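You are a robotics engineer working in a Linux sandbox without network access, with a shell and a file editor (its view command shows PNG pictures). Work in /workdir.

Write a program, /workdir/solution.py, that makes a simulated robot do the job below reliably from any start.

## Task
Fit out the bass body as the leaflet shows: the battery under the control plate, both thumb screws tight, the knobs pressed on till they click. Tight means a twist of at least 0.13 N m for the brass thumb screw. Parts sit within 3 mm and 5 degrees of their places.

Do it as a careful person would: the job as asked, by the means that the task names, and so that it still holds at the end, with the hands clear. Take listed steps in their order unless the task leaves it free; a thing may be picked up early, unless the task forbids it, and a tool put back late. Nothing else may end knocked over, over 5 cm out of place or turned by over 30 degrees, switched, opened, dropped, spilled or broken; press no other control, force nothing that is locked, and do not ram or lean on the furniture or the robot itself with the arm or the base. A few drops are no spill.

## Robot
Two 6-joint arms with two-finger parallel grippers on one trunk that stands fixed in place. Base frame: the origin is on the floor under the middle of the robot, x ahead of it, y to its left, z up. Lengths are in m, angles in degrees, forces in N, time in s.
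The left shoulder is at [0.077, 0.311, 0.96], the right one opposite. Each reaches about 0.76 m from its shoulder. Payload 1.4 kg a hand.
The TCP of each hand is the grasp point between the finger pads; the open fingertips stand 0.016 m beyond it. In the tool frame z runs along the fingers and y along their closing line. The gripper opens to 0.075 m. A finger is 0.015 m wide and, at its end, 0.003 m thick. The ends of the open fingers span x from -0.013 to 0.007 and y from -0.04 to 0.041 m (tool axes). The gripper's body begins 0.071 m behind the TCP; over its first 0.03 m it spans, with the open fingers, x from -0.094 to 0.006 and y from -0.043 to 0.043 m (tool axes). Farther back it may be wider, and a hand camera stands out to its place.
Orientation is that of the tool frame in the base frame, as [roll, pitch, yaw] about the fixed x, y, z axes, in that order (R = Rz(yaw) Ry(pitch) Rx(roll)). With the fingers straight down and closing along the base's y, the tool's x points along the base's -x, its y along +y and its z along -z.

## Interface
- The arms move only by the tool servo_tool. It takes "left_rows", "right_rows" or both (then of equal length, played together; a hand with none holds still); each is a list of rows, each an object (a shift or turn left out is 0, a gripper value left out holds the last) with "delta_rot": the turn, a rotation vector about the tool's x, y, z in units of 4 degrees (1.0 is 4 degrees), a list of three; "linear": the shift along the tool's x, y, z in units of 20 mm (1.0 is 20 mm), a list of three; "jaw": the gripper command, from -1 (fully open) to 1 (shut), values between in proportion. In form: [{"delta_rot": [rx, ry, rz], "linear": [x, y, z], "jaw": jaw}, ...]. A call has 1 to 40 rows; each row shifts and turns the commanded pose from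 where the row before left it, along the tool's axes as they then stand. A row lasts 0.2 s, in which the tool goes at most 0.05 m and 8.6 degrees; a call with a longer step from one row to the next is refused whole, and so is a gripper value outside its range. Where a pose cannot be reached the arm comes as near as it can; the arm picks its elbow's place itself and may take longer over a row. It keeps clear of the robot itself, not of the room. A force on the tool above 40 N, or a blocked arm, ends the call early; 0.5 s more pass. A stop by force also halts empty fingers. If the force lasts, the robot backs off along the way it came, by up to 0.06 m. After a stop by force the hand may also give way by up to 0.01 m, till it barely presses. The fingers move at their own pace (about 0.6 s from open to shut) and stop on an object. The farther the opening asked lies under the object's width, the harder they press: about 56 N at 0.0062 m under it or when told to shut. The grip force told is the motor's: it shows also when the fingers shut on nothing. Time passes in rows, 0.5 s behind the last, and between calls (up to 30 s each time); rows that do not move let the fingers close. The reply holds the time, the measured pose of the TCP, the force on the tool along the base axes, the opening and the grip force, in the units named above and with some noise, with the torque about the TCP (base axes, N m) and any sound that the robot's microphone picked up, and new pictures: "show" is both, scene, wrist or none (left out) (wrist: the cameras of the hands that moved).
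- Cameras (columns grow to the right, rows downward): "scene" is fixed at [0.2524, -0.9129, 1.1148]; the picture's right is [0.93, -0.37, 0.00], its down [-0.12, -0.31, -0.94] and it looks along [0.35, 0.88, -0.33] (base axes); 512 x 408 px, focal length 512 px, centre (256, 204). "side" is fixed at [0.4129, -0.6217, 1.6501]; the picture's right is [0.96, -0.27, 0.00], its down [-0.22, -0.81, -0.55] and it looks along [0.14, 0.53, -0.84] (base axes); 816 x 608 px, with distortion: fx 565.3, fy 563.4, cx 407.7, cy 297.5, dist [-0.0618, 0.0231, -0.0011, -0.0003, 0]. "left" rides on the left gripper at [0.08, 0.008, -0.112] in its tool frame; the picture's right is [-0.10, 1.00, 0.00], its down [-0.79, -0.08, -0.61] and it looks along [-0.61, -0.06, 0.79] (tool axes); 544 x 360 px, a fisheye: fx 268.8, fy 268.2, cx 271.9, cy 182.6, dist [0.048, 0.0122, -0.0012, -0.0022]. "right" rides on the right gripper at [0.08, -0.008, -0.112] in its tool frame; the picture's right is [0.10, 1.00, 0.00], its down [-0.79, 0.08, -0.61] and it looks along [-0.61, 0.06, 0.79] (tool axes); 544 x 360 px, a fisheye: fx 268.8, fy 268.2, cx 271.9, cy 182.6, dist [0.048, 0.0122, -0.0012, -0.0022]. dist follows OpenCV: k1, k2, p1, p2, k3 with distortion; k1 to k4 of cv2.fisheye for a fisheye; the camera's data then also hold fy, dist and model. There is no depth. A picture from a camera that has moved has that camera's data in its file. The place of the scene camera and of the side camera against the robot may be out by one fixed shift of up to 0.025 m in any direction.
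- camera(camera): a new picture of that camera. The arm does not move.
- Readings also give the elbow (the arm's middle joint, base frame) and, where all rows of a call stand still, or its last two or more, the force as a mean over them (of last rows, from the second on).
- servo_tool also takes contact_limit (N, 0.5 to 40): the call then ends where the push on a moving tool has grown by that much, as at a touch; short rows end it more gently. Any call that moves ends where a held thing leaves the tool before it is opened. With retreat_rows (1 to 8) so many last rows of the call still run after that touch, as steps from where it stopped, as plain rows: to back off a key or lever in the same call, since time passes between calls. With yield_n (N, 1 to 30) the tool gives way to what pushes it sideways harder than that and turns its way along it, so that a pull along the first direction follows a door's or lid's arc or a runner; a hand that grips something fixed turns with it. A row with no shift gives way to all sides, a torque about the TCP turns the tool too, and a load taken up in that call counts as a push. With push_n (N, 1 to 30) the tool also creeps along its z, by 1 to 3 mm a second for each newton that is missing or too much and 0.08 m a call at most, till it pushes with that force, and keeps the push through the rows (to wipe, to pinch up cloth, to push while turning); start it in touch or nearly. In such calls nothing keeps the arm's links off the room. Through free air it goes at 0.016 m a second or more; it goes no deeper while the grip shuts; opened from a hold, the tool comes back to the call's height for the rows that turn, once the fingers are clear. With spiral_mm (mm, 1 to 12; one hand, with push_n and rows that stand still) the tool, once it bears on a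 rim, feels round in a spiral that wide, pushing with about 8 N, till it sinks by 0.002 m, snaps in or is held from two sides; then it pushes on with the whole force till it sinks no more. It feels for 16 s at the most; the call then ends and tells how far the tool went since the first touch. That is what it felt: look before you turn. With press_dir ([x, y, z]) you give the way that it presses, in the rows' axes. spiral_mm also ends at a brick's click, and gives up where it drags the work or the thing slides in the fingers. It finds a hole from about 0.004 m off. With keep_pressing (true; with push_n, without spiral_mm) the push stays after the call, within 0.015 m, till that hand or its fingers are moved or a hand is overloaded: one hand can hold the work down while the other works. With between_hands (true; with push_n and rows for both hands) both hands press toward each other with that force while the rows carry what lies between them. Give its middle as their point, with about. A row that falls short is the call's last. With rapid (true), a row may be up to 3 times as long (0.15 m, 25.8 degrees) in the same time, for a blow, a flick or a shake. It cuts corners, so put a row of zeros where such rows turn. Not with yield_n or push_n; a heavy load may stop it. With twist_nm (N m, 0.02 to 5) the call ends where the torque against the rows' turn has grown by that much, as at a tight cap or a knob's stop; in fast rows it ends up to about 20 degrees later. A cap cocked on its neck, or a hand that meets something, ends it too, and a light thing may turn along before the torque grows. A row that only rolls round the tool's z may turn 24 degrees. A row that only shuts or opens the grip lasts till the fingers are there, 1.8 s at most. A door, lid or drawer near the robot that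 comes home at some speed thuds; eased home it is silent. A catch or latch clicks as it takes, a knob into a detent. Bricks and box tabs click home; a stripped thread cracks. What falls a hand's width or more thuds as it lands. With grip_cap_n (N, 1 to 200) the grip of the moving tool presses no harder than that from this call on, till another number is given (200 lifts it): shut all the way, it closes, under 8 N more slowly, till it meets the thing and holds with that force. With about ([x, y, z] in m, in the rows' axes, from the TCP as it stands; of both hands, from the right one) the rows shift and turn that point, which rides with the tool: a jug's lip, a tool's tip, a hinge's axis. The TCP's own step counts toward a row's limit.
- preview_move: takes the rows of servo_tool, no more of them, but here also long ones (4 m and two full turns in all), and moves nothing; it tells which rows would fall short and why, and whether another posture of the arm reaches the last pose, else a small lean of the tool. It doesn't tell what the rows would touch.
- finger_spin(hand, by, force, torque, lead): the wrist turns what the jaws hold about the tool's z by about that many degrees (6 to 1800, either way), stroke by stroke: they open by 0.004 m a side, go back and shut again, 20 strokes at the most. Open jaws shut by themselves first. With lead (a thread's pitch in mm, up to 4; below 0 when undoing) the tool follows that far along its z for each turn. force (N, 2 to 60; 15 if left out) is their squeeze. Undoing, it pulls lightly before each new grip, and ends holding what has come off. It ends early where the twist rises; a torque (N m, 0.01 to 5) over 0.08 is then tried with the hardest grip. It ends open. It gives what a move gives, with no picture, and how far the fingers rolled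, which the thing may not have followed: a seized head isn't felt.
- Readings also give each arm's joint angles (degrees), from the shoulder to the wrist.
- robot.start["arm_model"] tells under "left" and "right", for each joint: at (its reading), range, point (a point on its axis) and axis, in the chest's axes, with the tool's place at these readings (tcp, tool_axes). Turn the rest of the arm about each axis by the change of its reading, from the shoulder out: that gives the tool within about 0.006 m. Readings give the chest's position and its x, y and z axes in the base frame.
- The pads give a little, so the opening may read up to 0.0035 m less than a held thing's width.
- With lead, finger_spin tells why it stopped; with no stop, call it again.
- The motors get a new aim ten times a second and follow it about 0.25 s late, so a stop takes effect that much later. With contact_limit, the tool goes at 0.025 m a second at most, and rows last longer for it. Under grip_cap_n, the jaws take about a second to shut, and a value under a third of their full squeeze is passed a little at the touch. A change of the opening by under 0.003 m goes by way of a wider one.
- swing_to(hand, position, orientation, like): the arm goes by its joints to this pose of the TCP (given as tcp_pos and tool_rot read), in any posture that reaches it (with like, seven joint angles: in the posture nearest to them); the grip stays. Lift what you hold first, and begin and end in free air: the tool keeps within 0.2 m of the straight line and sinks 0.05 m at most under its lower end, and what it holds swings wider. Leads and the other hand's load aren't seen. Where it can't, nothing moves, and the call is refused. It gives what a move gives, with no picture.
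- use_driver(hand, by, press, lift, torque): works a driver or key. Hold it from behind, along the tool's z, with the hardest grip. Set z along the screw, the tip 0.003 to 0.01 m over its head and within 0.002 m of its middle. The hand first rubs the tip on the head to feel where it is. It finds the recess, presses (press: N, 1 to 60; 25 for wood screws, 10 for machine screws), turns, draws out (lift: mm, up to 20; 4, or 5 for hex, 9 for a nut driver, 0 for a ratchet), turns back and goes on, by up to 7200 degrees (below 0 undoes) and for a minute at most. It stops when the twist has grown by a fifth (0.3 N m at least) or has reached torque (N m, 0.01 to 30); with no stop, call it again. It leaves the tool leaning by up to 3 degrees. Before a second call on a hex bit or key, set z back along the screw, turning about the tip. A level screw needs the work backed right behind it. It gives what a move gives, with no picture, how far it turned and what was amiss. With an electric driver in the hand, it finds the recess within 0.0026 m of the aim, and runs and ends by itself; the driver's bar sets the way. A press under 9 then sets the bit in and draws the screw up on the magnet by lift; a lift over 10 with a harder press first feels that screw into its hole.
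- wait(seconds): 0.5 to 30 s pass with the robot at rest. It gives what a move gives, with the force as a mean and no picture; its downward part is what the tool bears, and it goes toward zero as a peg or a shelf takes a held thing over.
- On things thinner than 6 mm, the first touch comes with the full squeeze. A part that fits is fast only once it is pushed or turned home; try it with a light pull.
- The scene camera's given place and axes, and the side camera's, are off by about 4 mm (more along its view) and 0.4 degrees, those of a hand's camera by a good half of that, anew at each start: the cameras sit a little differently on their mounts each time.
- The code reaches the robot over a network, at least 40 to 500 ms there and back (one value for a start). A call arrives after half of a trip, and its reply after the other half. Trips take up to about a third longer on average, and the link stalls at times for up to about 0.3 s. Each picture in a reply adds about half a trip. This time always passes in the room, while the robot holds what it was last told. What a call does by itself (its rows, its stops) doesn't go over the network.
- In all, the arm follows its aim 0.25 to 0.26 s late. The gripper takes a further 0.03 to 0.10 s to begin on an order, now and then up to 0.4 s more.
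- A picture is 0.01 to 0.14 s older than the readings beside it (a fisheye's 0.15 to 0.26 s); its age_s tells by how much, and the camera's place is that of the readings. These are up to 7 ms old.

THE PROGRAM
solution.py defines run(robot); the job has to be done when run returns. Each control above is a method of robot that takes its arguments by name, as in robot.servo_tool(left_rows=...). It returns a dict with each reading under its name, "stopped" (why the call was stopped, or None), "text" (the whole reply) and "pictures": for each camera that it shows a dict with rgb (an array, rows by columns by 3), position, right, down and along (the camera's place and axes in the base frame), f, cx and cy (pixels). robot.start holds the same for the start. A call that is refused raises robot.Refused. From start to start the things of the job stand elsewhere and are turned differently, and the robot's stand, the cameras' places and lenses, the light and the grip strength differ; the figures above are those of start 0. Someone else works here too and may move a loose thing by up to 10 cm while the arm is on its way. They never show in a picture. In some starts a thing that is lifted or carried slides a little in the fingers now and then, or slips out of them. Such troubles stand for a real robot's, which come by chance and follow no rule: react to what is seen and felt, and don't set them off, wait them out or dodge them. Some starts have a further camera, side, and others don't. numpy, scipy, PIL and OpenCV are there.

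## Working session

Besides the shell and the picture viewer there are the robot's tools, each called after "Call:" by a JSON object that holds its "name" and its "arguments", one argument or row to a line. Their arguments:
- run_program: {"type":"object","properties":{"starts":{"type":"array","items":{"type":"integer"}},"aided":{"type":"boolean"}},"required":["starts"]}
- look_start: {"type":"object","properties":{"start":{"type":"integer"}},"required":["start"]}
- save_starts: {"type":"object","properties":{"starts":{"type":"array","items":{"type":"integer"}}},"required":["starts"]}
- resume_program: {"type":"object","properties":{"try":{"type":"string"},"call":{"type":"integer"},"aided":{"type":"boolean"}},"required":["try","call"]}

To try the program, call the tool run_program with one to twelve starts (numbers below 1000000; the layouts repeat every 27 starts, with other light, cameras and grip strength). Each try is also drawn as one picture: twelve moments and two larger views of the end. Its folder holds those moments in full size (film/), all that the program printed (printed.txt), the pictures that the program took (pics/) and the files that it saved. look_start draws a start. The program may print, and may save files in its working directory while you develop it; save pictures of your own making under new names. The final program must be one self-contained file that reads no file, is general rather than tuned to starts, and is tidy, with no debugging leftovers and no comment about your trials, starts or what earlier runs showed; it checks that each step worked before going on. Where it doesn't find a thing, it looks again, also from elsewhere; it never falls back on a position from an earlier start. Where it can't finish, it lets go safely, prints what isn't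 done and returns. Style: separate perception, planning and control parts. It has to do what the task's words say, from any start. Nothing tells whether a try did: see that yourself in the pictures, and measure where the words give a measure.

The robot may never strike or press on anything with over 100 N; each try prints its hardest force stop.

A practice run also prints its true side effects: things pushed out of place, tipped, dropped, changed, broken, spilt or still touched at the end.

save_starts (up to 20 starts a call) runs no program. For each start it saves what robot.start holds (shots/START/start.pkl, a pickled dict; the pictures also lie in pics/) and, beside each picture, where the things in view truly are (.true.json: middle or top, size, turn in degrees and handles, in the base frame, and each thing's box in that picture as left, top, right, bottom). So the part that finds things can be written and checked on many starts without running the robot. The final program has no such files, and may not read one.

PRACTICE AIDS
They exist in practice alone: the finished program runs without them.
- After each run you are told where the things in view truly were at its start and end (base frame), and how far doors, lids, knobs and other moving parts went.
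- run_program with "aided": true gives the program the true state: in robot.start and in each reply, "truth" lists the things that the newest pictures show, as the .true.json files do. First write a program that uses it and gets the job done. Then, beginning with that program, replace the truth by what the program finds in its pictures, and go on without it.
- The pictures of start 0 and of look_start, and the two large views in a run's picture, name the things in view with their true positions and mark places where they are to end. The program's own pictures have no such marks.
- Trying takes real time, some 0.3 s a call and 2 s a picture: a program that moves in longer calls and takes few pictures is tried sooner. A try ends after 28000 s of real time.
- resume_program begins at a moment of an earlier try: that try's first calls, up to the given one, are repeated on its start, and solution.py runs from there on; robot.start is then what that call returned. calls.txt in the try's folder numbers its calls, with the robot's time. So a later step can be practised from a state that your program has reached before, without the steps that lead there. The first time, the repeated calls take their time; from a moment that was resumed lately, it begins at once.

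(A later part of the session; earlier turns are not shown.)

```bash
cd /workdir && cat src/45_world.py src/40_parts_seen.py
```

```text
# ======================================================================================================
# Perception: what is known of the world
# ======================================================================================================

def read_tool(reply, hand):
    return make_pose(Rotation.from_euler("xyz", reply[f"{hand}_tool_rot"], degrees=True).as_matrix(),
                     reply[f"{hand}_tcp_pos"])


def read_camera(picture):
    axes = Rotation.from_matrix(np.c_[picture["right"], picture["down"], picture["along"]])
    return make_pose(axes.as_matrix(), picture["position"])


class World:
    MAP = Grid(0.002)

    def __init__(self, start):
        self.models = {hand: ArmModel(hand) for hand in HANDS}
        self.body, self.trays = Body(), {"left": Tray(265.7, 165.1), "right": Tray(306, 185.1, TRAY_BLOCKS)}
        self.calibration = Calibration(self.models, [self.body, *self.trays.values()])
        self.mounts, self.greys, self.parts, self.mishaps = {}, {}, [], []
        self.bare = np.zeros(self.MAP.shape, bool)      # where the ground has been seen to be bare
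        self.middle = np.array([0.53, 0.0, TABLE])      # of the work area; it is put under the body once that is seen
        for hand in HANDS:
            picture = start["pictures"][hand]
            nominal = invert(read_tool(start, hand)) @ read_camera(picture)
            self.mounts[hand] = measure_mount(View(picture, nominal), FULL_GAP)

    def loose(self, kind):
        return [part for part in self.parts if part.kind is kind and part.seat is None]

    def seated(self, kind):
        return [part for part in self.parts if part.kind is kind and part.seat is not None]

    def free_seats(self, kind):
        """The farthest comes first."""
        free = set(range(len(kind.seats))) - {part.seat for part in self.seated(kind)}
        return sorted(free, key=lambda seat: -self.models[kind.side].span(self.seat_pose(kind, seat)[:3, 3]))

    def seat_pose(self, kind, seat):
        """Where a part belongs; the screws and the knobs go by the plate as it was last seen."""
        pose = self.body.pose @ shift(*(MM * np.array(kind.seats[seat])))
        for plate in self.seated(PLATE) if kind in (SCREW, KNOB) else ():
            pose = plate.pose @ invert(self.seat_pose(PLATE, 0)) @ pose
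        return pose

    def is_on_body(self, part):
        return self.MAP.look_up(self.MAP.mask([apply(self.body.pose, BODY_OUTLINE)]), part.pose[:3, 3]) > 0

    def work_area(self):
        return self.MAP.mask([self.middle + WORK_AREA]) > 0

    def heights(self, parts=()):
        """A map of the heights of the furniture, the body and these parts."""
        loops = []
        for tray in self.trays.values():
            loops += [apply(tray.pose, loop) for loop in tray.relief if tray.found]
        if self.body.found:
            loops += [apply(self.body.pose, loop) for loop in [BODY_OUTLINE] + BODY_RELIEF]
            loops += [self.middle + loop for loop in BACKDROP]
        heights = np.full(self.MAP.shape, TABLE if self.body.found else BODY_TOP + 0.02, np.float32)
        for loop in loops:
            self.MAP.fill(heights, loop, loop[0, 2])
        for part in parts:
            for piece in part.pieces:
                outline = silhouette(piece, piece[0] + 10 * Z)
                heights = np.maximum(heights, self.MAP.fill(np.zeros_like(heights), outline, piece[:, 2].max()))
        return heights

    def take_in(self, hand, picture, joints, gap, load=()):
        """Calibrates an arm by its camera's picture, and returns the view.  load: the pieces that the hand holds."""
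        tool = self.models[hand].true_pose(joints)
        view = View(picture, tool @ self.mounts[hand])
        robot = [apply(tool, piece) for piece in both_fingers(FINGER, gap) + [FINGER_RAIL]]
        view.clear &= ~view.paint([silhouette(piece, view.eye) for piece in robot], 3)
        if view.eye[2] > SLAB_TOP[0, 2]:
            view.clear &= ~view.paint([subdivide(SLAB_TOP - depth * Z, 8) for depth in (0, 0.025, 0.05)], 3)
        pieces = [apply(tool, piece) for piece in load] + [piece for part in self.parts for piece in part.pieces]
        clear = view.clear & ~view.paint([silhouette(piece, view.eye) for piece in pieces], 2)
        newcomer = next((fixture for fixture in (self.body, self.trays[hand]) if not fixture.found), None)
        with self.body_moving():
            self.calibration.update(view, hand, joints, self.mounts[hand], clear, newcomer)
        if newcomer is self.body:
            self.middle = np.r_[apply(self.body.pose, BODY_MIDDLE)[:2], TABLE]
        if self.body.found:
            view.body = view.paint([apply(self.body.pose, BODY_OUTLINE) - depth * Z for depth in (0.005, 0.02)])
            view.body &= ~view.paint([apply(self.body.pose, CAVITY)])
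        self.read_colours(hand, view)
        return view

    @contextlib.contextmanager
    def body_moving(self):
        """Takes the seated parts along with a change of the body's place."""
        before = self.body.pose
        yield
        for part in self.parts:
            if part.seat is not None:
                part.pose = self.body.pose @ invert(before) @ part.pose

    def read_colours(self, hand, view):
        """Gives a view its maps of colours, and a mask of where bare table or felt would be seen."""
        table = view.paint([subdivide(self.middle + TABLE_TOP, 6)], 3)
        body = view.paint([apply(self.body.pose, BODY_OUTLINE) - depth * Z for depth in (0.003, 0.02, 0.038)], 2)
        wood, felt = np.zeros_like(table), np.zeros_like(table)
        for tray in self.trays.values():
            if tray.found:
                low, high = (view.paint([apply(tray.pose, tray.inside) + z * Z]) for z in (Tray.FELT, Tray.RIM))
                felt |= cv2.erode(low & high, disc(1))
                wood |= view.paint([apply(tray.pose, tray.outside) + z * Z for z in (0, Tray.RIM)], 1) & ~felt
                wood |= view.paint([apply(tray.pose, top * (1, 1, z)) for top in tray.blocks for z in (0.4, 0.7, 1)], 1)
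        view.ground = view.clear & table & ~body & ~wood
        bare = view.ground & ~felt
        if bare.sum() > 8000 or hand not in self.greys:
            self.greys[hand] = np.median(view.rgb[bare > 0 if bare.any() else view.clear > 0], 0)
        view.colours = colour_maps(view.rgb, self.greys[hand], bare, view.ground & felt)

    def notice(self, views, side, expected=()):
        """Brings the loose parts and the bare ground up to date with the last of some views.  It looks at the ground
        on one side of the body for the kinds that are laid out there, or, with no side, everywhere for all kinds."""
        view, heights = views[-1], self.heights()
        ground = view.on_level(np.dstack(np.indices(view.clear.shape)[::-1]), TABLE)
        region = np.uint8(norm(ground - view.eye) < 0.42)
        plain = region & view.ground & (view.colours["plain"] > 127)
        self.bare |= sample(plain, view.project(self.MAP.at_height(TABLE)), cv2.INTER_NEAREST) > 0
        if side:
            region &= (ground[..., 1] - self.body.place[1]) * (1 if side == "left" else -1) > -0.04
        else:
            top = cv2.erode(np.uint8(np.abs(heights - BODY_TOP) < MM), disc(3))
            top = self.MAP.look_up(top, view.on_level(np.dstack(np.indices(view.clear.shape)[::-1]), BODY_TOP))
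            view.ground |= top & view.clear
            view.colours["plain"] |= 255 * top

        def level_at(pixel):
            if view.body[tuple(np.int32(pixel[::-1]))]:
                return BODY_TOP
            return min(self.MAP.look_up(heights, view.on_level(pixel, TABLE + 0.013)), TABLE + Tray.FELT)

        def belied(part):
            pixel = view.project(part.pose[None, None, :3, 3])
            in_view, score = likeness(part.kind, fit_part(part.kind, part.pose, [view], leeway(2, 0.5, 1, 4)), view)
            return sample(region & view.ground, pixel, cv2.INTER_NEAREST).any() and in_view > 0.85 and score < 0.35

        kinds = [kind for kind in KINDS if side in (None, kind.side) and self.free_seats(kind)]
        found, work_area = coloured_parts(kinds, views, level_at, region), self.work_area()
        if PLATE in kinds:
            found.append(best_part(plate_guesses(view, region & self.MAP.look_up(work_area, ground)), views))
        found += [best_part([(part.kind, part.pose)], views) for part in expected]
        for part in found:
            part.score -= 0.2 * (not self.MAP.look_up(work_area, part.pose[:3, 3])) + 0.1 * (part.kind is PLATE)
        found = [part for part in found if part.score > SURE_ENOUGH]
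        for part in found:
            part.score -= 0.6 * norm(part.pose[:3, 3] - view.eye)
        self.parts = [old for old in self.parts if old.seat is not None or old.kind not in kinds or not belied(old)]
        for part in found:
            rivals = [old for old in self.parts if part.overlaps(old) or part.kind is old.kind is PLATE]
            if all(old.seat is None and part.score > old.score - 0.05 * (old.kind is part.kind) for old in rivals):
                self.parts = [old for old in self.parts if old not in rivals] + [part]

    def confirm(self, part, view):
        """Corrects a loose part's pose by a close view.  Returns whether it is still there."""
        pose = fit_part(part.kind, part.pose, [view], leeway(1.6, 0.5, 0.5, 2.5))
        in_view, score = likeness(part.kind, pose, view)
        if score > STILL_THERE:
            part.pose = pose
        return score > STILL_THERE or not in_view

    def confirm_seat(self, part, seat, view):
        """Corrects the pose of a part that was let go in a seat.  Returns whether it sits there, the right way round."""
        kind, home = part.kind, self.seat_pose(part.kind, seat)
        pose, strayed = better_fit(kind, home, [view], leeway(0.9, 0.7, 1, 1.5), leeway(3, 3, 8, 5))
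        if kind.period == 360 and likeness(kind, pose @ turn(Z, 180), view)[1] > likeness(kind, pose, view)[1] + CLEARLY:
            pose, strayed = pose @ turn(Z, 180), True
        part.pose = pose if strayed else home
        return not strayed

    def doubt_fixtures(self):
        """Allows for the body or a tray having been pushed a little."""
        self.calibration.loosen(self.body, (1.5 * MM, 1.5 * MM, 0.5))
        for tray in self.trays.values():
            self.calibration.loosen(tray, (3 * MM, 3 * MM, 1.0))

    def sight_plate(self, view):
        """Corrects the pose of the plate, which has some play in its seat, unless the view only grazes it."""
        for plate in self.seated(PLATE):
            if unit(view.eye - plate.pose[:3, 3])[2] > 0.4:
                freedoms = leeway(1.2, 0.01, 0.01, 0.5), leeway(4, 0.01, 0.01, 2)
                plate.pose, _ = better_fit(PLATE, self.seat_pose(PLATE, 0), [view], *freedoms)


# ======================================================================================================
# Perception: the parts
# ======================================================================================================

SURE_ENOUGH, STILL_THERE = 0.66, 0.5        # how like a part a picture must be to find it, and to keep it
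CLEARLY = 0.2                               # how much more like it at another pose, to take that one


def behind(faces, points, eye):
    """Whether a convex piece, given by its faces, hides each point from the eye."""
    depth, rate = points @ faces[:, :3].T + faces[:, 3] + 0.3 * MM, (eye - points) @ faces[:, :3].T
    crossing = -depth / np.where(rate == 0, 1e-12, rate)
    return np.where(rate < 0, crossing, 0).max(1) < np.where(rate < 0, 1, crossing).min(1)


def part_lines(kind, pose, eye):
    """The contours of a part that this eye can see: the outline of its main piece, and its details."""
    eye = apply(invert(pose), eye)
    spacing = max(norm(eye) / 100, kind.radius / 20)
    loops = [silhouette(piece, eye) for piece in kind.pieces] + kind.marks
    outline, *details = [trace(loop, spacing, 6) for loop in loops]
    details = np.vstack([outline[:0]] + details)
    return carry_contour(pose, outline), carry_contour(pose, details[~behind(kind.faces, details[:, :3], eye)])


def fit_part(kind, guess, views, freedom):
    """The pose that lays a part's lines on the edges in some views.  Each row of freedom is a twist by which the
    guess may well be out."""
    def observe(values, reach):
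        pose, profiles, all_rates = nudge(guess, values @ freedom), [], []
        for view in views:
            contour = np.vstack(part_lines(kind, pose, view.eye))
            seen, strength, rates = view.edges(contour, reach, view.clear)
            profiles.append(strength)
            all_rates.append(twist_rates(contour[seen, :3], rates, pose[:3, 3]) @ freedom.T)
        return np.vstack(profiles), np.vstack(all_rates)

    return nudge(guess, align(observe, len(freedom))[0] @ freedom)


def leeway(level, height, tilt, yaw):
    """The freedom of a part that stands on something, from spreads in mm and degrees."""
    return np.diag(np.r_[MM * np.array([level, level, height]), np.radians([tilt, tilt, yaw])])


def ramp(values, zero, one):
    return np.clip((values - zero) / (one - zero), 0, 1)


def local_median(values, mask):
    coarse = np.uint8(np.clip(128 + 100 * values * mask, 0, 255))[::4, ::4]
    return cv2.resize(np.float32(cv2.medianBlur(coarse, 31)), values.shape[::-1]) / 100 - 1.28


def colour_maps(rgb, grey, table, felt):
    """How well each pixel has each colour, from 0 to 255.  grey is the table's colour; table and felt are masks."""
    red, green, blue = cv2.split(np.log((cv2.GaussianBlur(rgb, (0, 0), 0.7) + 6) / (grey + 6)))
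    warm, purple, yellow = red - blue, red + blue - 2 * green, green - blue
    light = green - felt * (np.median(green[felt > 0]) if felt.any() else 0)
    light -= local_median(light, table | felt)
    tint, deep = yellow - local_median(yellow, table), purple - 0.3 * warm
    maps = {"brass": ramp(-purple - np.maximum(0.6 * warm - 0.25, 0.16), -0.04, 0.04) * ramp(yellow, 0.22, 0.34),
            "cream": ramp(tint + 0.15 * light, 0.03, 0.11) * ramp(warm, 0.55, 0.42) * ramp(purple, 0.0, -0.04),
            "rosewood": ramp(purple + 0.25 * warm, 0.05, 0.13) * ramp(abs(warm - 0.48), 0.43, 0.28) * ramp(light, 0.1, -0.25),
            "blue": ramp(deep - (np.median(deep[felt > 0]) if felt.sum() > 500 else 0.05), 0.09, 0.2) * ramp(warm, -0.15, -0.35),
            "black": ramp(light - 1.2 * felt * np.clip(warm + 0.3, -0.1, 0.25), -0.45, -0.9) * ramp(abs(warm), 0.55, 0.4)
            * ramp(yellow, 0.25, 0.15),
            "plain": ramp(abs(warm + 0.1), 0.65, 0.5) * ramp(abs(purple), 0.2, 0.1) * ramp(light, -1.1, -0.7)}
    return {name: np.uint8(255 * shares) for name, shares in maps.items()}


def edge_support(view, contour):
    """How much of a contour is in view, and how much of that lies on edges; both from 0 to 1."""
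    if not len(contour):
        return 0.0, 0.0
    seen, strength, _ = view.edges(contour, 2, view.clear)
    offsets, weights = edge_peaks(strength)
    return seen.mean(), np.minimum(2 * weights * (np.abs(offsets) < 1.0), 1).max(1).sum() / max(len(weights), 1)


def shows_patch(kind, pose, view):
    return kind.patch is not None and apply(invert(pose), view.eye)[2] > kind.patch[0, 2]


def likeness(kind, pose, view):
    """How much of a part at this pose would be in view, and how like it the picture is there (1 is perfect)."""
    outline, details = part_lines(kind, pose, view.eye)
    (in_view, on_edge), (details_in_view, details_on_edge) = edge_support(view, outline), edge_support(view, details)
    if in_view < 0.3:
        return 0.0, 0.0
    detail = 0.25 * details_in_view * min(len(details) / 8, 1) * (details_on_edge - 0.3)

    def share(colour, mask):
        return cv2.mean(view.colours[colour], mask & view.clear & ~(view.body * (pose[2, 3] < BODY_TOP - 5 * MM)))[0] / 255

    inside = view.paint([outline[:, :3]])
    ring = cv2.dilate(inside, disc(5)) - cv2.dilate(inside, disc(2))
    inside = cv2.erode(inside, disc(1))
    if shows_patch(kind, pose, view):
        patch, other_end = (view.paint([apply(pose @ turn(Z, yaw), kind.patch)]) & inside for yaw in (0, 180))
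        detail += 0.3 * (share(kind.colour, other_end) - share(kind.colour, patch))
        inside -= patch
    coloured = on_edge if kind is PLATE else share(kind.colour, inside) - share(kind.colour, ring & view.ground)
    cluttered = 1 - share("plain", ring & view.ground) if (ring & view.ground).any() else 0.0
    return in_view, 0.5 * on_edge + 0.5 * coloured - 0.3 * cluttered + detail


def appraise(kind, pose, views):
    """The likeness over several views; a part that stands upright is thought a little likelier."""
    in_view, scores = np.transpose([likeness(kind, pose, view) for view in views])
    return in_view @ scores / max(in_view.sum(), 0.85) - (0.04 if kind is SCREW else 0.12) * (tilt_of(pose) > 12)


def cover_blob(kind, poses, view, feature, pixel):
    """Tries a part's silhouettes near a pixel.  Returned are the sum of feature under the best, and its pose."""
    loops = [view.project(silhouette(apply(pose, kind.pieces[0]), view.eye)) - pixel for pose in poses]
    half = int(min(np.abs(np.vstack(loops)).max(), 150)) + 2
    window = cv2.getRectSubPix(feature, (4 * half + 1, 4 * half + 1), pixel.tolist())
    matches = []
    for pose, loop in zip(poses, loops):
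        template = cv2.fillPoly(np.zeros((2 * half + 1,) * 2, np.float32), [np.int32((loop + half) * 8)], 1, shift=3)
        if shows_patch(kind, pose, view):
            cv2.fillPoly(template, [np.int32((view.project(apply(pose, kind.patch)) - pixel + half) * 8)], -1, shift=3)
        matches.append(cv2.minMaxLoc(cv2.matchTemplate(window, template, cv2.TM_CCORR))[1::2])
    best = matches.index(max(matches))
    before, after = view.on_level(np.array([pixel, pixel + matches[best][1] - half]), poses[best][2, 3])
    return matches[best][0], shift(*(after - before)) @ poses[best]


def guesses_at(kinds, view, feature, pixel, level):
    """The kinds and rough poses of parts on a level that would account for a blob of colour at a pixel."""
    guesses = []
    for kind in kinds:
        for rest in (UPRIGHT, *kind.rests):
            poses = kind.resting(rest, 15 if kind.radius < 0.02 else 10)
            middles = apply(poses, kind.pieces[0]).mean(1)
            poses[:, :3, 3] += view.on_level(pixel, level + middles[0, 2]) - middles
            cover, pose = cover_blob(kind, poses, view, feature, pixel)
            guesses.append((cover, kind, pose))
            if len(poses) > 18:
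                turned_round = poses[np.argmin(dot(poses[:, 0, :3], pose[0, :3]))]
                guesses.append((cover, kind, cover_blob(kind, [turned_round], view, feature, pixel)[1]))
    best = max(guess[0] for guess in guesses)
    return [(kind, pose) for cover, kind, pose in guesses if cover > (0.75 if tilt_of(pose) > 1 else 0.3) * best]


def plate_guesses(view, region):
    """Rough poses of the control plate, which mirrors the room and so is known by its outline alone."""
    def doubled_slopes(image):
        across, down = (np.atleast_3d(cv2.Sobel(image, cv2.CV_32F, *order)) for order in ((1, 0), (0, 1)))
        slopes = np.dstack([(across ** 2 - down ** 2).sum(2), (2 * across * down).sum(2)])
        return slopes / (norm(slopes)[..., None] + 0.3)

    grid, small, level = Grid(0.002, (0.1, -0.7), (0.95, 0.7)), Grid(0.002, (-0.09, -0.09), (0.091, 0.091)), TABLE + 0.02
    pixels = view.project(grid.at_height(level))
    slopes = doubled_slopes(np.log(sample(view.rgb, pixels) + 10))
    slopes *= cv2.erode(sample(view.clear & region & ~view.body, pixels, cv2.INTER_NEAREST), disc(1))[..., None]
    yaws, guesses = range(0, 180, 3), []
    shapes = [np.float32(small.mask([apply(turn(Z, yaw), silhouette(PLATE.pieces[0], 10 * Z))])) for yaw in yaws]
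    matches = np.array([cv2.matchTemplate(slopes, doubled_slopes(cv2.GaussianBlur(shape, (0, 0), 0.8)), cv2.TM_CCORR)
                        for shape in shapes])
    for _ in range(5):
        number, row, column = np.unravel_index(np.argmax(matches), matches.shape)
        guesses.append((PLATE, level_pose(*(grid.xy[row, column] - small.low), level + 2 * MM, yaws[number])))
        matches[:, max(row - 25, 0):row + 25, max(column - 25, 0):column + 25] = -np.inf
    return guesses


@dataclass(eq=False)
class Part:
    kind: Kind
    pose: np.ndarray
    score: float = 0.0
    seat: int = None

    @property
    def pieces(self):
        return [apply(self.pose, piece) for piece in self.kind.pieces]

    def overlaps(self, other):
        """Whether two parts would take up the same room, seen from above."""
        outlines = [cv2.convexHull(np.float32(part.pieces[0][:, :2] / MM)) for part in (self, other)]
        return cv2.intersectConvexConvex(*outlines)[0] > 0.3 * min(map(cv2.contourArea, outlines))


def best_part(guesses, views):
    """Fits guesses from the last of some views, and returns the part that all of them bear out best."""
    parts = []
    for kind, guess in guesses:
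        freedom = leeway(1.2, 0.5, 0.5, 6)
        if kind is PLATE:
            freedom = np.vstack([leeway(2, 0.5, 2.5, 1.5), np.r_[0.006 * unit(guess[:3, 3] - views[-1].eye), 0, 0, 0]])
        pose = fit_part(kind, guess, views, freedom)
        parts.append(Part(kind, pose, appraise(kind, pose, views)))
    return max(parts, key=lambda part: part.score, default=None)


def better_fit(kind, pose, views, *freedoms):
    """Fits a part with ever more freedom, and takes more only where that is clearly better.  Returned are its pose
    and whether more than the first was needed."""
    fits = [fit_part(kind, pose, views, freedom) for freedom in freedoms]
    scores = np.mean([[likeness(kind, fit, view)[1] for fit in fits] for view in views], 0)
    best = np.argmax(scores - CLEARLY * np.arange(len(fits)))
    return fits[best], best > 0


def leeway_in_hand(tool, slide, swivel):
    """The freedom of a part between the pads, which hold it across their faces, from spreads in mm and degrees."""
    across = tool[:3, 1]
    shifts = MM * np.array([slide * unit(np.cross(across, Z)), 0.6 * slide * Z, 0.6 * across])
    turns = np.radians([swivel * across, (0.3 + 0.4 * slide) * Z])
    return np.r_[np.pad(shifts, ((0, 0), (0, 3))), np.pad(turns, ((0, 0), (3, 0)))]


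def coloured_parts(kinds, views, level_at, region):
    """The parts that show by their colour in a region of the last view.  level_at: the ground's height at a pixel."""
    view, parts = views[-1], []
    for colour, shares in view.colours.items():
        alike = [kind for kind in kinds if kind.colour == colour]
        blobs = cv2.morphologyEx((shares > 127) & view.ground & region, cv2.MORPH_OPEN, disc(2))
        feature = np.float32(shares / 127 - 0.9)
        feature = np.where(view.ground, feature, np.minimum(feature, 0.2) * view.clear)
        for _ in range(10 * bool(alike)):
            count, labels, stats, middles = cv2.connectedComponentsWithStats(blobs)
            sizes = stats[1:, 4] * (norm(view.on_level(middles[1:], TABLE) - view.eye) / view.focal[0]) ** 2
            sizes[sizes > 12 * max(kind.radius for kind in alike) ** 2] = 0
            if count < 2 or sizes.max() < 0.35 * min(kind.radius for kind in alike) ** 2:
                break
            blob = 1 + np.argmax(sizes)
            part = best_part(guesses_at(alike, view, feature, middles[blob], level_at(middles[blob])), views)
            spent = labels == blob
            if part and part.score > SURE_ENOUGH:
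                parts.append(part)
                spent = view.paint([silhouette(apply(part.pose, part.kind.corners), view.eye)], 3) > 0
                feature[spent] = -0.3
            blobs[spent] = 0
    return parts
```

```bash
cd /workdir && cat dev/rec.py dev/trace.py dev/x2.py tt; ls runs; ls runs/018* | head -20
```

```text
import pickle,time,os,json,sys,traceback
np.set_printoptions(suppress=True,precision=1,linewidth=200)
START=int(os.getcwd().split('start')[-1].split('/')[0].split('_')[0]) if 'start' in os.getcwd() else -1
LIMIT=2700
class Rec:
    def __init__(s,r): s.r=r; s.start=r.start; s.Refused=r.Refused; s.f=open('log.pk','wb'); s.n=0; s.t0=time.time(); s.t=open('trace.txt','w'); s.dump('start',{},r.start)
    def dump(s,name,kw,rep):
        d=dict(rep); d['pictures']={h:dict(p,rgb=cv2.imencode('.png',np.asarray(p['rgb']))[1]) for h,p in (rep.get('pictures') or {}).items() if h in HANDS}
        pickle.dump((name,kw,d),s.f); s.f.flush()
    def __getattr__(s,name):
        def call(**kw):
            if time.time()-s.t0>LIMIT or os.path.exists('/workdir/STOP'): raise RuntimeError('dev time limit')
            rep=getattr(s.r,name)(**kw); s.n+=1; s.dump(name,kw,rep)
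            odd={k:v for k,v in rep.items() if v is not None and not any(k.endswith(e) for e in('time','tcp_pos','tool_rot','wrist_force','wrist_torque','finger_gap','grip_force','joint angles','elbow','chest position','chest axes','text','pictures','truth','mean force','z of','heard0','stops so far'))}
            if odd: say('   !',name,odd)
            return rep
        return call
def say(*a): print(REC.n,*a,file=REC.t,flush=True)
def record(robot):
    global REC; REC=Rec(robot); return REC
def mmdeg(t): return np.r_[t[:3]*1000,np.degrees(t[3:])]
cv2.setNumThreads(1)
NAME={'saddle':SADDLE,'cream':CREAM_PICKUP,'long':LONG_PICKUP,'rest':THUMB_REST,'battery':BATTERY,'plate':PLATE,'screw':SCREW,'knob':KNOB}
SHORT={v:k for k,v in NAME.items()}; CUR={}
_print=print
def print(*a,**k):
    if not k: say('PRINT',*a)
    if k or 'fitted' not in str(a[0]) or 'All' in str(a[0]): _print(*a,**k)
def after(owner,name):
    def deco(f):
        old=getattr(owner,name) if owner else globals()[name]
        def new(*a,**k):
            r=old(*a,**k)
            try: f(r,*a,**k)
            except Exception: say('TRACEERR',traceback.format_exc()[-300:])
            return r
        setattr(owner,name,new) if owner else globals().__setitem__(name,new)
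    return deco
def before(owner,name):
    def deco(f):
        old=getattr(owner,name)
        def new(*a,**k): f(*a,**k); return old(*a,**k)
        setattr(owner,name,new)
    return deco
def true(kind,pose):
    a=CUR.get('arm'); T=(a.reply.get('truth') or []) if a else []; W=CUR['W']
    for t in T:
        if 'body' in t['name']: CUR['body']=t['centre']
    c=[t for t in T if SHORT[kind] in t['name']]
    if not c or 'body' not in CUR: return ''
    off=(apply(W.body.pose,BODY_MIDDLE)-CUR['body'])*(1,1,0); t=min(c,key=lambda t:norm(t['centre']+off-pose[:3,3]))
    return 'TRUE %s yaw%+d tilt%d z%.3f'%((t['centre']+off-pose[:3,3])*1000,wrap(t['yaw']-yaw_of(pose),kind.period or 360),t['tilt'],t['centre'][2])
def pdesc(p): return '%s(%d,%d,%d y%d t%d s%.2f)'%(SHORT[p.kind],*(p.pose[:3,3]*1000),yaw_of(p.pose),tilt_of(p.pose),p.score)
def tdesc(a,T): J=a.model.rough_joints(T); return 'r%.2f t%d j6:%d m%d'%(a.model.span(T[:3,3]),round((180-tilt_of(T))*np.sign(-T[2,0])),J[5],a.model.margin(J))
@before(Calibration,'update')
def _(c,*a,**k): CUR['sup']=''; CUR['pl']=c.state[-9:].copy()
@after(Calibration,'correct')
def _(r,*a,**k): CUR['sup']+=' '.join('%d/%d'%(x.sum(),len(x)) for x in r.values())+' | '
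@after(Calibration,'update')
def _(r,c,*a,**k):
    d=(c.state[-9:]-CUR['pl'])*np.tile([1000,1000,2],3)
    if abs(d).max()>3: CUR['sup']+='MOVED %s'%d
@after(Arm,'look')
def _(v,a):
    CUR['arm']=a; CUR['W']=W=a.world; say('look',a.hand[0],CUR.get('sup'))
    with open('views.pk','ab') as f: pickle.dump(dict(n=REC.n,hand=a.hand,pose=v.pose,state=W.calibration.state.copy(),root=np.float32(W.calibration.root),found=[x.found for x in W.calibration.fixtures],parts=[(SHORT[p.kind],p.pose,p.score,p.seat) for p in W.parts],held=a.part and (SHORT[a.part.kind],a.hold),tool=a.pose,bare=np.packbits(W.bare),mishaps=W.mishaps),f)
@after(Job,'survey')
def _(r,j,h): say('SURVEY',h,r,j.world.body.place*(1000,1000,1),j.world.trays[h].place*(1000,1000,1),*map(pdesc,[p for p in j.world.parts if p.kind.side==h]))
@before(Job,'inspect')
def _(j,p): say('== inspect',pdesc(p))
@after(Job,'inspect')
def _(r,j,p): say('found',pdesc(r),true(r.kind,r.pose))
@before(Worker,'pick')
def _(a,p,t): say('PICK',SHORT[p.kind],a.hand[0],'seat',t.seat,'pinch'*t.pinch,'w%d'%(t.width*1000),tdesc(a,p.pose@t.grasp),'>',tdesc(a,t.target@t.grasp),apply(t.grasp,FINGERTIPS)*1000,t.target[:3,3]*1000)
@before(Worker,'push')
def _(a,p): say('PUSH',a.hand[0],tdesc(a,p.tool),p.way*1000)
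@after(Worker,'push')
def _(r,a,p): say('gone',r*1000)
@after(Worker,'pick')
def _(r,a,p,t): say('gripped %.1f'%(a.gap*1000),a.reply[a.hand+'_grip_force'])
@before(World,'confirm')
def _(W,p,v): CUR['pose']=p.pose
@after(World,'confirm')
def _(r,W,p,v): say('confirm',r,np.round(likeness(p.kind,p.pose,v),2).tolist(),mmdeg(twist_between(CUR['pose'],p.pose)),true(p.kind,p.pose))
@after(Arm,'descend')
def _(r,a,*x,**k): say(' descend',-mmdeg(r)[:3],'trim',mmdeg(a.trim)[:3])
@after(Arm,'move')
def _(r,a,goal,speed=.04):
    if speed<.03: say(' push',-mmdeg(r)[:3],a.reply[a.hand+'_wrist_force'],'gap%.1f'%(a.gap*1000))
_ta=Worker.twists_along
def _tw(a,p):
    L=[]
    try:
        for t in _ta(a,p): L.append(int(t*100)); yield t
    finally: say(' stroke',len(p),'z%.1f'%((a.pose[2,3]-p[-1][2,3])*1000),'gap%.1f'%(a.gap*1000),*L)
Worker.twists_along=_tw
@before(Worker,'lift_off')
def _(a): CUR['z']=a.pose[2,3]; CUR['g']=a.gap
@after(Worker,'lift_off')
def _(r,a): say(' lift',r,'%.1f gap %.1f>%.1f'%((a.pose[2,3]-CUR['z'])*1000,CUR['g']*1000,a.gap*1000))
@after(None,'better_fit')
def _(r,kind,pose,views,*fr):
    if (len(fr)>2 or fr[0][2,2]<1e-4) and not r[1]: return
    f=[fit_part(kind,pose,views,x) for x in fr]
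    say(' holdfit' if len(fr)>2 else ' seatfit' if len(views)==1 else ' fit',SHORT[kind],'STRAYED'*int(r[1]),*['%.2f/%.2f %s'%(*likeness(kind,x,views[-1])[::-1],mmdeg(twist_between(pose,x))) for x in f],true(kind,r[0]))
@before(Worker,'sight_hold')
def _(a,e): CUR['e']=e
@after(Worker,'sight_hold')
def _(r,a,e): say(' hold',mmdeg(twist_between(a.pose@e,a.pose@a.hold)),true(a.part.kind,a.pose@a.hold))
@after(Pecks,'went_in')
def _(r,p,o,h): say(' PECK',o[:2]*1000,'%.1f'%(h*1000),r)
@after(World,'sight_plate')
def _(r,W,v):
    for p in W.seated(PLATE): say(' plate',mmdeg(twist_between(W.seat_pose(PLATE,0),p.pose))[[0,1,5]],np.round(likeness(PLATE,p.pose,v),2).tolist())
_run=run
def run(robot):
    robot=record(robot); t0=time.time()
    try: _run(robot)
    except Exception: say('CRASH',traceback.format_exc()); _print(traceback.format_exc()[-120:])
    _print(REC.n,'calls, cpu %d s, wall %d s'%(time.process_time(),time.time()-t0))
class Done(Exception): pass
VAR=[(5,(2,3,4,5,6)),(8,(3,4,5,6,7,8)),'spiral',(12,(4,6,8,10,12)),(3,(2,3,4,5))]
_ins=Worker.insert
def xins(self,transfer):
    part,kind,expected=self.part,self.part.kind,self.hold
    if kind not in (SADDLE,SCREW): return _ins(self,transfer)
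    in_seat=invert(self.world.seat_pose(kind,transfer.seat))@transfer.target; clear=(kind.entry+3.5)*MM; hover=clear+.016
    self.travel(raised(transfer.target@invert(self.hold),hover)); t0=time.time()
    for n in range(25):
        if time.time()-t0>1150: break
        var=VAR[n%5]; offset=apply(turn(Z,137.5*n+START*50),X)*2*MM
        try:
            if n<2 or n%5==3: expected=self.sight_hold(expected)
            home=self.world.seat_pose(kind,transfer.seat)@in_seat@invert(self.hold); goal=shift(*offset)@home
            at=lambda:mmdeg(twist_between(home,self.pose))[:3]
            self.descend(raised(goal,clear),hover-clear,.9*MM,above=3*MM,rounds=1)
            self.move(raised(goal,-7*MM),speed=.031); L=[at()]
            if L[0][2]>1.2:
                if var=='spiral':
                    self.note(self.robot.servo_tool(**{self.hand+'_rows':[{}]*3},push_n=8,spiral_mm=10,press_dir=(-self.pose[2,:3]).tolist())); L.append(at())
                else:
                    for radius in var[1]:
                        ring=turn(Z,np.arange(0,360,36))[:,:3,0]*radius*MM+(L[0][2]-var[0])*MM*Z
                        self.play(self.model.joints_for(nudge(goal,self.trim+np.pad(ring,((0,0),(0,3)))))); L.append(at())
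                        if L[-1][2]<L[0][2]-3: break
                    self.move(raised(goal,-7*MM),speed=.031); L.append(at())
            T=[t for t in self.reply.get('truth') or [] if SHORT[kind] in t['name'] and t['centre'][2]>.76]
            say('RUB',var if var=='spiral' else var[0],offset[:2]*1000,*L,[(t['centre'][2],t['tilt']) for t in T])
            if var=='spiral':
                for _ in range(4):
                    if at()[2]<20: self.play(self.line(self.aim,raised(self.model.true_pose(self.aim),.025),.04))
                self.take_aim()
            self.move(raised(goal,hover+4*MM))
        except Setback as s: print(s); self.move(raised(self.pose,.025))
    raise Done
Worker.insert=xins
def xrun(j):
    W=j.world; lay=START%27
    try:
        if lay in (8,18):
            kind=LONG_PICKUP if lay==8 else SADDLE; j.survey('left'); m=W.models['left']
            for _ in range(3):
                try:
                    p=j.inspect(max(W.loose(kind),key=lambda p:m.span(p.pose[:3,3]))); d=Planner(W,p).drag(p,'left')
                    if not d: break
                    p.pose=shift(*j.worker('left').push(d))@p.pose
                except Setback as s: print(s)
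            j.fit_all(SADDLE)
        j.survey('right'); j.survey('left')
        if lay in (1,6,16):
            j.fit_all(BATTERY); j.fit_all(PLATE)
            for _ in range(4):
                try:
                    L=[j.inspect(p) for p in W.loose(SCREW) if p in W.parts]
                    j.bring_home(j.inspect(max(W.loose(SCREW),key=lambda p:tilt_of(p.pose))),next_seat(W,SCREW))
                except Setback as s: print(s); j.let_go()
        elif lay==24: j.fit_all(BATTERY); j.fit_all(PLATE); j.fit_all(SCREW)
        else: j.fit_all(SADDLE)
    except Done: pass
Job.run=xrun
#!/bin/bash
# tt RUN START [grep pattern] : compact trace
sed -E "s/\"(left|right) joints allow[^]]*\](, )?//; s/'stops so far': '[^']*'//; s/array//; s/  */ /g; s/\[ /[/g" /workdir/runs/$1_start$2/trace.txt | grep -v '{}$' | grep -E "${3:-.}" | cut -c1-${W:-260} | head -c ${N:-6000}
002_start1
004_start3
005_start3
006_start3
007_start0
007_start14
007_start20
007_start9
008_start14
008_start20
008_start9
009_start14
009_start20
010_start14
010_start20
011_start10
011_start12
011_start2
011_start25
012_start11
012_start17
012_start21
012_start25
013_start10
013_start12
013_start25
014_start10
014_start12
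014_start2
014_start25
015_start0
015_start1
015_start13
015_start14
015_start15
015_start20
015_start3
015_start6
015_start7
015_start9
016_start18
016_start31
016_start35
016_start4
016_start45
016_start58
016_start62
016_start72
016_start8
016_start99
017_start11
017_start16
017_start17
017_start18
017_start19
017_start21
017_start22
017_start23
017_start24
017_start4
017_start5
017_start8
018_start1
018_start18
018_start43
018_start46
018_start49
018_start51
018_start6
018_start8
runs/018_start1:
calls.txt
film
film.png
log.pk
pics
printed.txt
solution.py
trace.txt
views.pk

runs/018_start18:
calls.txt
film
film.png
log.pk
pics
printed.txt
solution.py
trace.txt
```

```bash
cd /workdir && N=5000 W=220 ./tt 018 1 | head -70; echo ......; N=2500 W=220 ./tt 018 46 | head -40
```

```text
5 look r 20/156 | 
6 ! servo_tool {'right hand out of reach, approached as far as the arm can': "row 19 (row 19: the arm would meet the robot's body; short by 0.003 m and 1.0 degrees)"}
7 PRINT a look was left out: the arm fell short of a pose
8 ! servo_tool {'right hand out of reach, approached as far as the arm can': "row 4 (row 4: the arm would meet the robot's body; short by 0.008 m and 3.0 degrees)"}
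9 PRINT a look was left out: the arm fell short of a pose
10 ! servo_tool {'right hand out of reach, approached as far as the arm can': "row 25 (row 25: the arm would meet the robot's body; short by 0.007 m and 4.0 degrees)"}
11 PRINT a look was left out: the arm fell short of a pose
12 ! servo_tool {'right hand out of reach, approached as far as the arm can': "row 16 (row 16: the arm would meet the robot's body; short by 0.009 m and 2.0 degrees)", 'the right forearm leant on something, up to 14 N': 
13 ! swing_to {'the right forearm leant on something, up to 13 N': ''}
13 PRINT a look was left out: the arm fell short of a pose
14 ! servo_tool {'right hand out of reach, approached as far as the arm can': "row 3 (row 3: the arm would meet the robot's body; short by 0.004 m and 1.0 degrees)", 'the right forearm leant on something, up to 11 N': ''
15 ! swing_to {'the right forearm leant on something, up to 11 N': ''}
15 PRINT a look was left out: the arm fell short of a pose
16 ! servo_tool {'right hand out of reach, approached as far as the arm can': "row 25 (row 25: the arm would meet the robot's body; short by 0.01 m and 0.0 degrees)"}
17 PRINT a look was left out: the arm fell short of a pose
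19 look r 32/189 | 
22 look r 4/102 | 
25 look r 5/95 | 
27 look r 1/107 | 
29 look r 12/88 | 
31 look r 32/137 | 
33 look r 35/161 | 
34 ! servo_tool {'right hand out of reach, approached as far as the arm can': "row 8 (row 8: the arm would meet the robot's body; short by 0.006 m and 5.0 degrees)", 'the right forearm leant on something, up to 11 N': ''
35 ! swing_to {'the right forearm leant on something, up to 9 N': ''}
35 PRINT a look was left out: the arm fell short of a pose
37 look r 14/137 | 
39 look r 15/172 | 
42 look r 8/118 | 
44 ! servo_tool {'right hand out of reach, approached as far as the arm can': "row 8 (row 8: the arm would meet the robot's body; short by 0.014 m and 4.0 degrees)"}
45 PRINT a look was left out: the arm fell short of a pose
46 ! servo_tool {'right hand out of reach, approached as far as the arm can': "row 5 (row 5: the arm would meet the robot's body; short by 0.005 m and 3.0 degrees)"}
47 PRINT a look was left out: the arm fell short of a pose
48 ! servo_tool {'right hand out of reach, approached as far as the arm can': "row 3 (row 3: the arm would meet the robot's body; short by 0.009 m and 1.0 degrees)"}
49 PRINT a look was left out: the arm fell short of a pose
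52 look r 7/130 | 
53 ! servo_tool {'right hand out of reach, approached as far as the arm can': "row 35 (row 35: the arm would meet the robot's body; short by 0.015 m and 0.0 degrees)"}
54 PRINT a look was left out: the arm fell short of a pose
56 ! servo_tool {'right hand out of reach, approached as far as the arm can': "row 18 (row 18: the arm would meet the robot's body; short by 0.013 m and 0.0 degrees)"}
57 PRINT a look was left out: the arm fell short of a pose
59 look r 67/189 | 
61 look r 6/106 | 
64 look r 16/189 | 
64 SURVEY right False [0. 0. 0.] [0. 0. 0.]
66 ! servo_tool {'left hand out of reach, approached as far as the arm can': "row 28 (row 28: the arm would meet the robot's body; short by 0.009 m and 2.0 degrees)"}
67 PRINT a look was left out: the arm fell short of a pose
68 ! servo_tool {'left hand out of reach, approached as far as the arm can': "row 4 (row 4: the arm would meet the robot's body; short by 0.002 m and 4.0 degrees)"}
69 PRINT a look was left out: the arm fell short of a pose
71 look l 23/121 | 
72 ! servo_tool {'left hand out of reach, approached as far as the arm can': "row 10 (row 10: the arm would meet the robot's body; short by 0.005 m and 2.0 degrees)"}
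73 PRINT a look was left out: the arm fell short of a pose
74 ! servo_tool {'left hand out of reach, approached as far as the arm can': "row 13 (row 13: the arm would meet the robot's body; short by 0.009 m and 3.0 degrees)"}
75 PRINT a look was left out: the arm fell short of a pose
76 ! servo_tool {'left hand out of reach, approached as far as the arm can': "row 3 (row 3: the arm would meet the robot's body; short by 0.009 m and 3.0 degrees)"}
77 PRINT a look was left out: the arm fell short of a pose
78 ! servo_tool {'left hand out of reach, approached as far as the arm can': "row 24 (row 24: the arm would meet the robot's body; short by 0.005 m and 0.0 degrees)"}
79 PRINT a look was left out: the arm fell short of a pose
81 look l 22/170 | 
84 look l 3/117 | 
87 look l 150/158 | MOVED [372.8 -49.5 2.6 0. 0. 0. 0. 0. 0. ]
89 look l 148/167 | 148/167 38/158 | MOVED [2.8 -8.9 -4.9 0. 0. 0. 0. 0. 0. ]
91 look l 59/80 | 59/80 64/72 |......
5 look r 19/182 | 
6 ! servo_tool {'right hand out of reach, approached as far as the arm can': "row 19 (row 19: the arm would meet the robot's body; short by 0.014 m and 4.0 degrees)"}
7 PRINT a look was left out: the arm fell short of a pose
8 ! servo_tool {'right hand out of reach, approached as far as the arm can': "row 3 (row 3: the arm would meet the robot's body; short by 0.003 m and 1.0 degrees)"}
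9 PRINT a look was left out: the arm fell short of a pose
10 ! servo_tool {'right hand out of reach, approached as far as the arm can': "row 26 (row 26: the arm would meet the robot's body; short by 0.007 m and 3.0 degrees)"}
11 PRINT a look was left out: the arm fell short of a pose
12 ! servo_tool {'right hand out of reach, approached as far as the arm can': "row 16 (row 16: the arm would meet the robot's body; short by 0.009 m and 2.0 degrees)"}
13 PRINT a look was left out: the arm fell short of a pose
14 ! servo_tool {'right hand out of reach, approached as far as the arm can': "row 3 (row 3: the arm would meet the robot's body; short by 0.009 m and 3.0 degrees)"}
15 PRINT a look was left out: the arm fell short of a pose
16 ! servo_tool {'right hand out of reach, approached as far as the arm can': "row 25 (row 25: the arm would meet the robot's body; short by 0.012 m and 0.0 degrees)"}
17 PRINT a look was left out: the arm fell short of a pose
19 look r 29/176 | 
22 look r 4/99 | 
25 look r 6/189 | 
27 look r 8/150 | 
29 look r 16/132 | 
31 look r 18/138 | 
33 look r 186/189 | MOVED [382.6 -115.1 -5.7 0. 0. 0. 0. 0. 0. ]
35 look r 128/132 | 128/131 118/131 | MOVED [1.5 3.5 2.3 0. 0. 0. 447.2 -402.8 -1. ]
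37 look r 0/0 0/0 | 
39 look r 68/68 37/59 | 
41 look r 0/0 140/149 | 
41 SURVEY right True [382.6 -110. -1.3] [447.7 -400.6 -0. ] screw(362,-455,734 y0 t0 s0.80) screw(424,-445,732 y17 t52 s0.85) rest(242,-360,727 y57 t0 s0.91) battery(661,-431,728 y-13 t0 s1.05) knob(359,-543,729 y0 t0 s0
44 look l 189/189 97/142 | 189/189 96/142 64/107 | MOVED [-5.6 0.1 0. 0. 0. 0. -5.4 0.2 0.1]
46 look l 179/179 112/135 | 179/179 113/135 55/111 | 
48 look l 113/114 23/46 | 113/114 23/46 82/110 | 
50 look l 166/168 77/113 | 166/168 76/113 105/112 | MOVED [0.1 0.2 -0.3 437.4 178.2 0.5 -0.5 0.1 -0.2]
52 look l 104/105 105/108 0/0 | 
54 look l 28/34 127/142 12/12 | 
56 look l 0/0 0/1 0/0 | 
58 look l 163/186 86/86 56/118 | 
60 look l 117/120 85/108 76/103 | 
60 SURVEY left True [375.1 -108. -1. ] [437.7 178.3 0.3] cream(488,319,731 y4 t0 s0.90) saddle(263,316,727 y1
```

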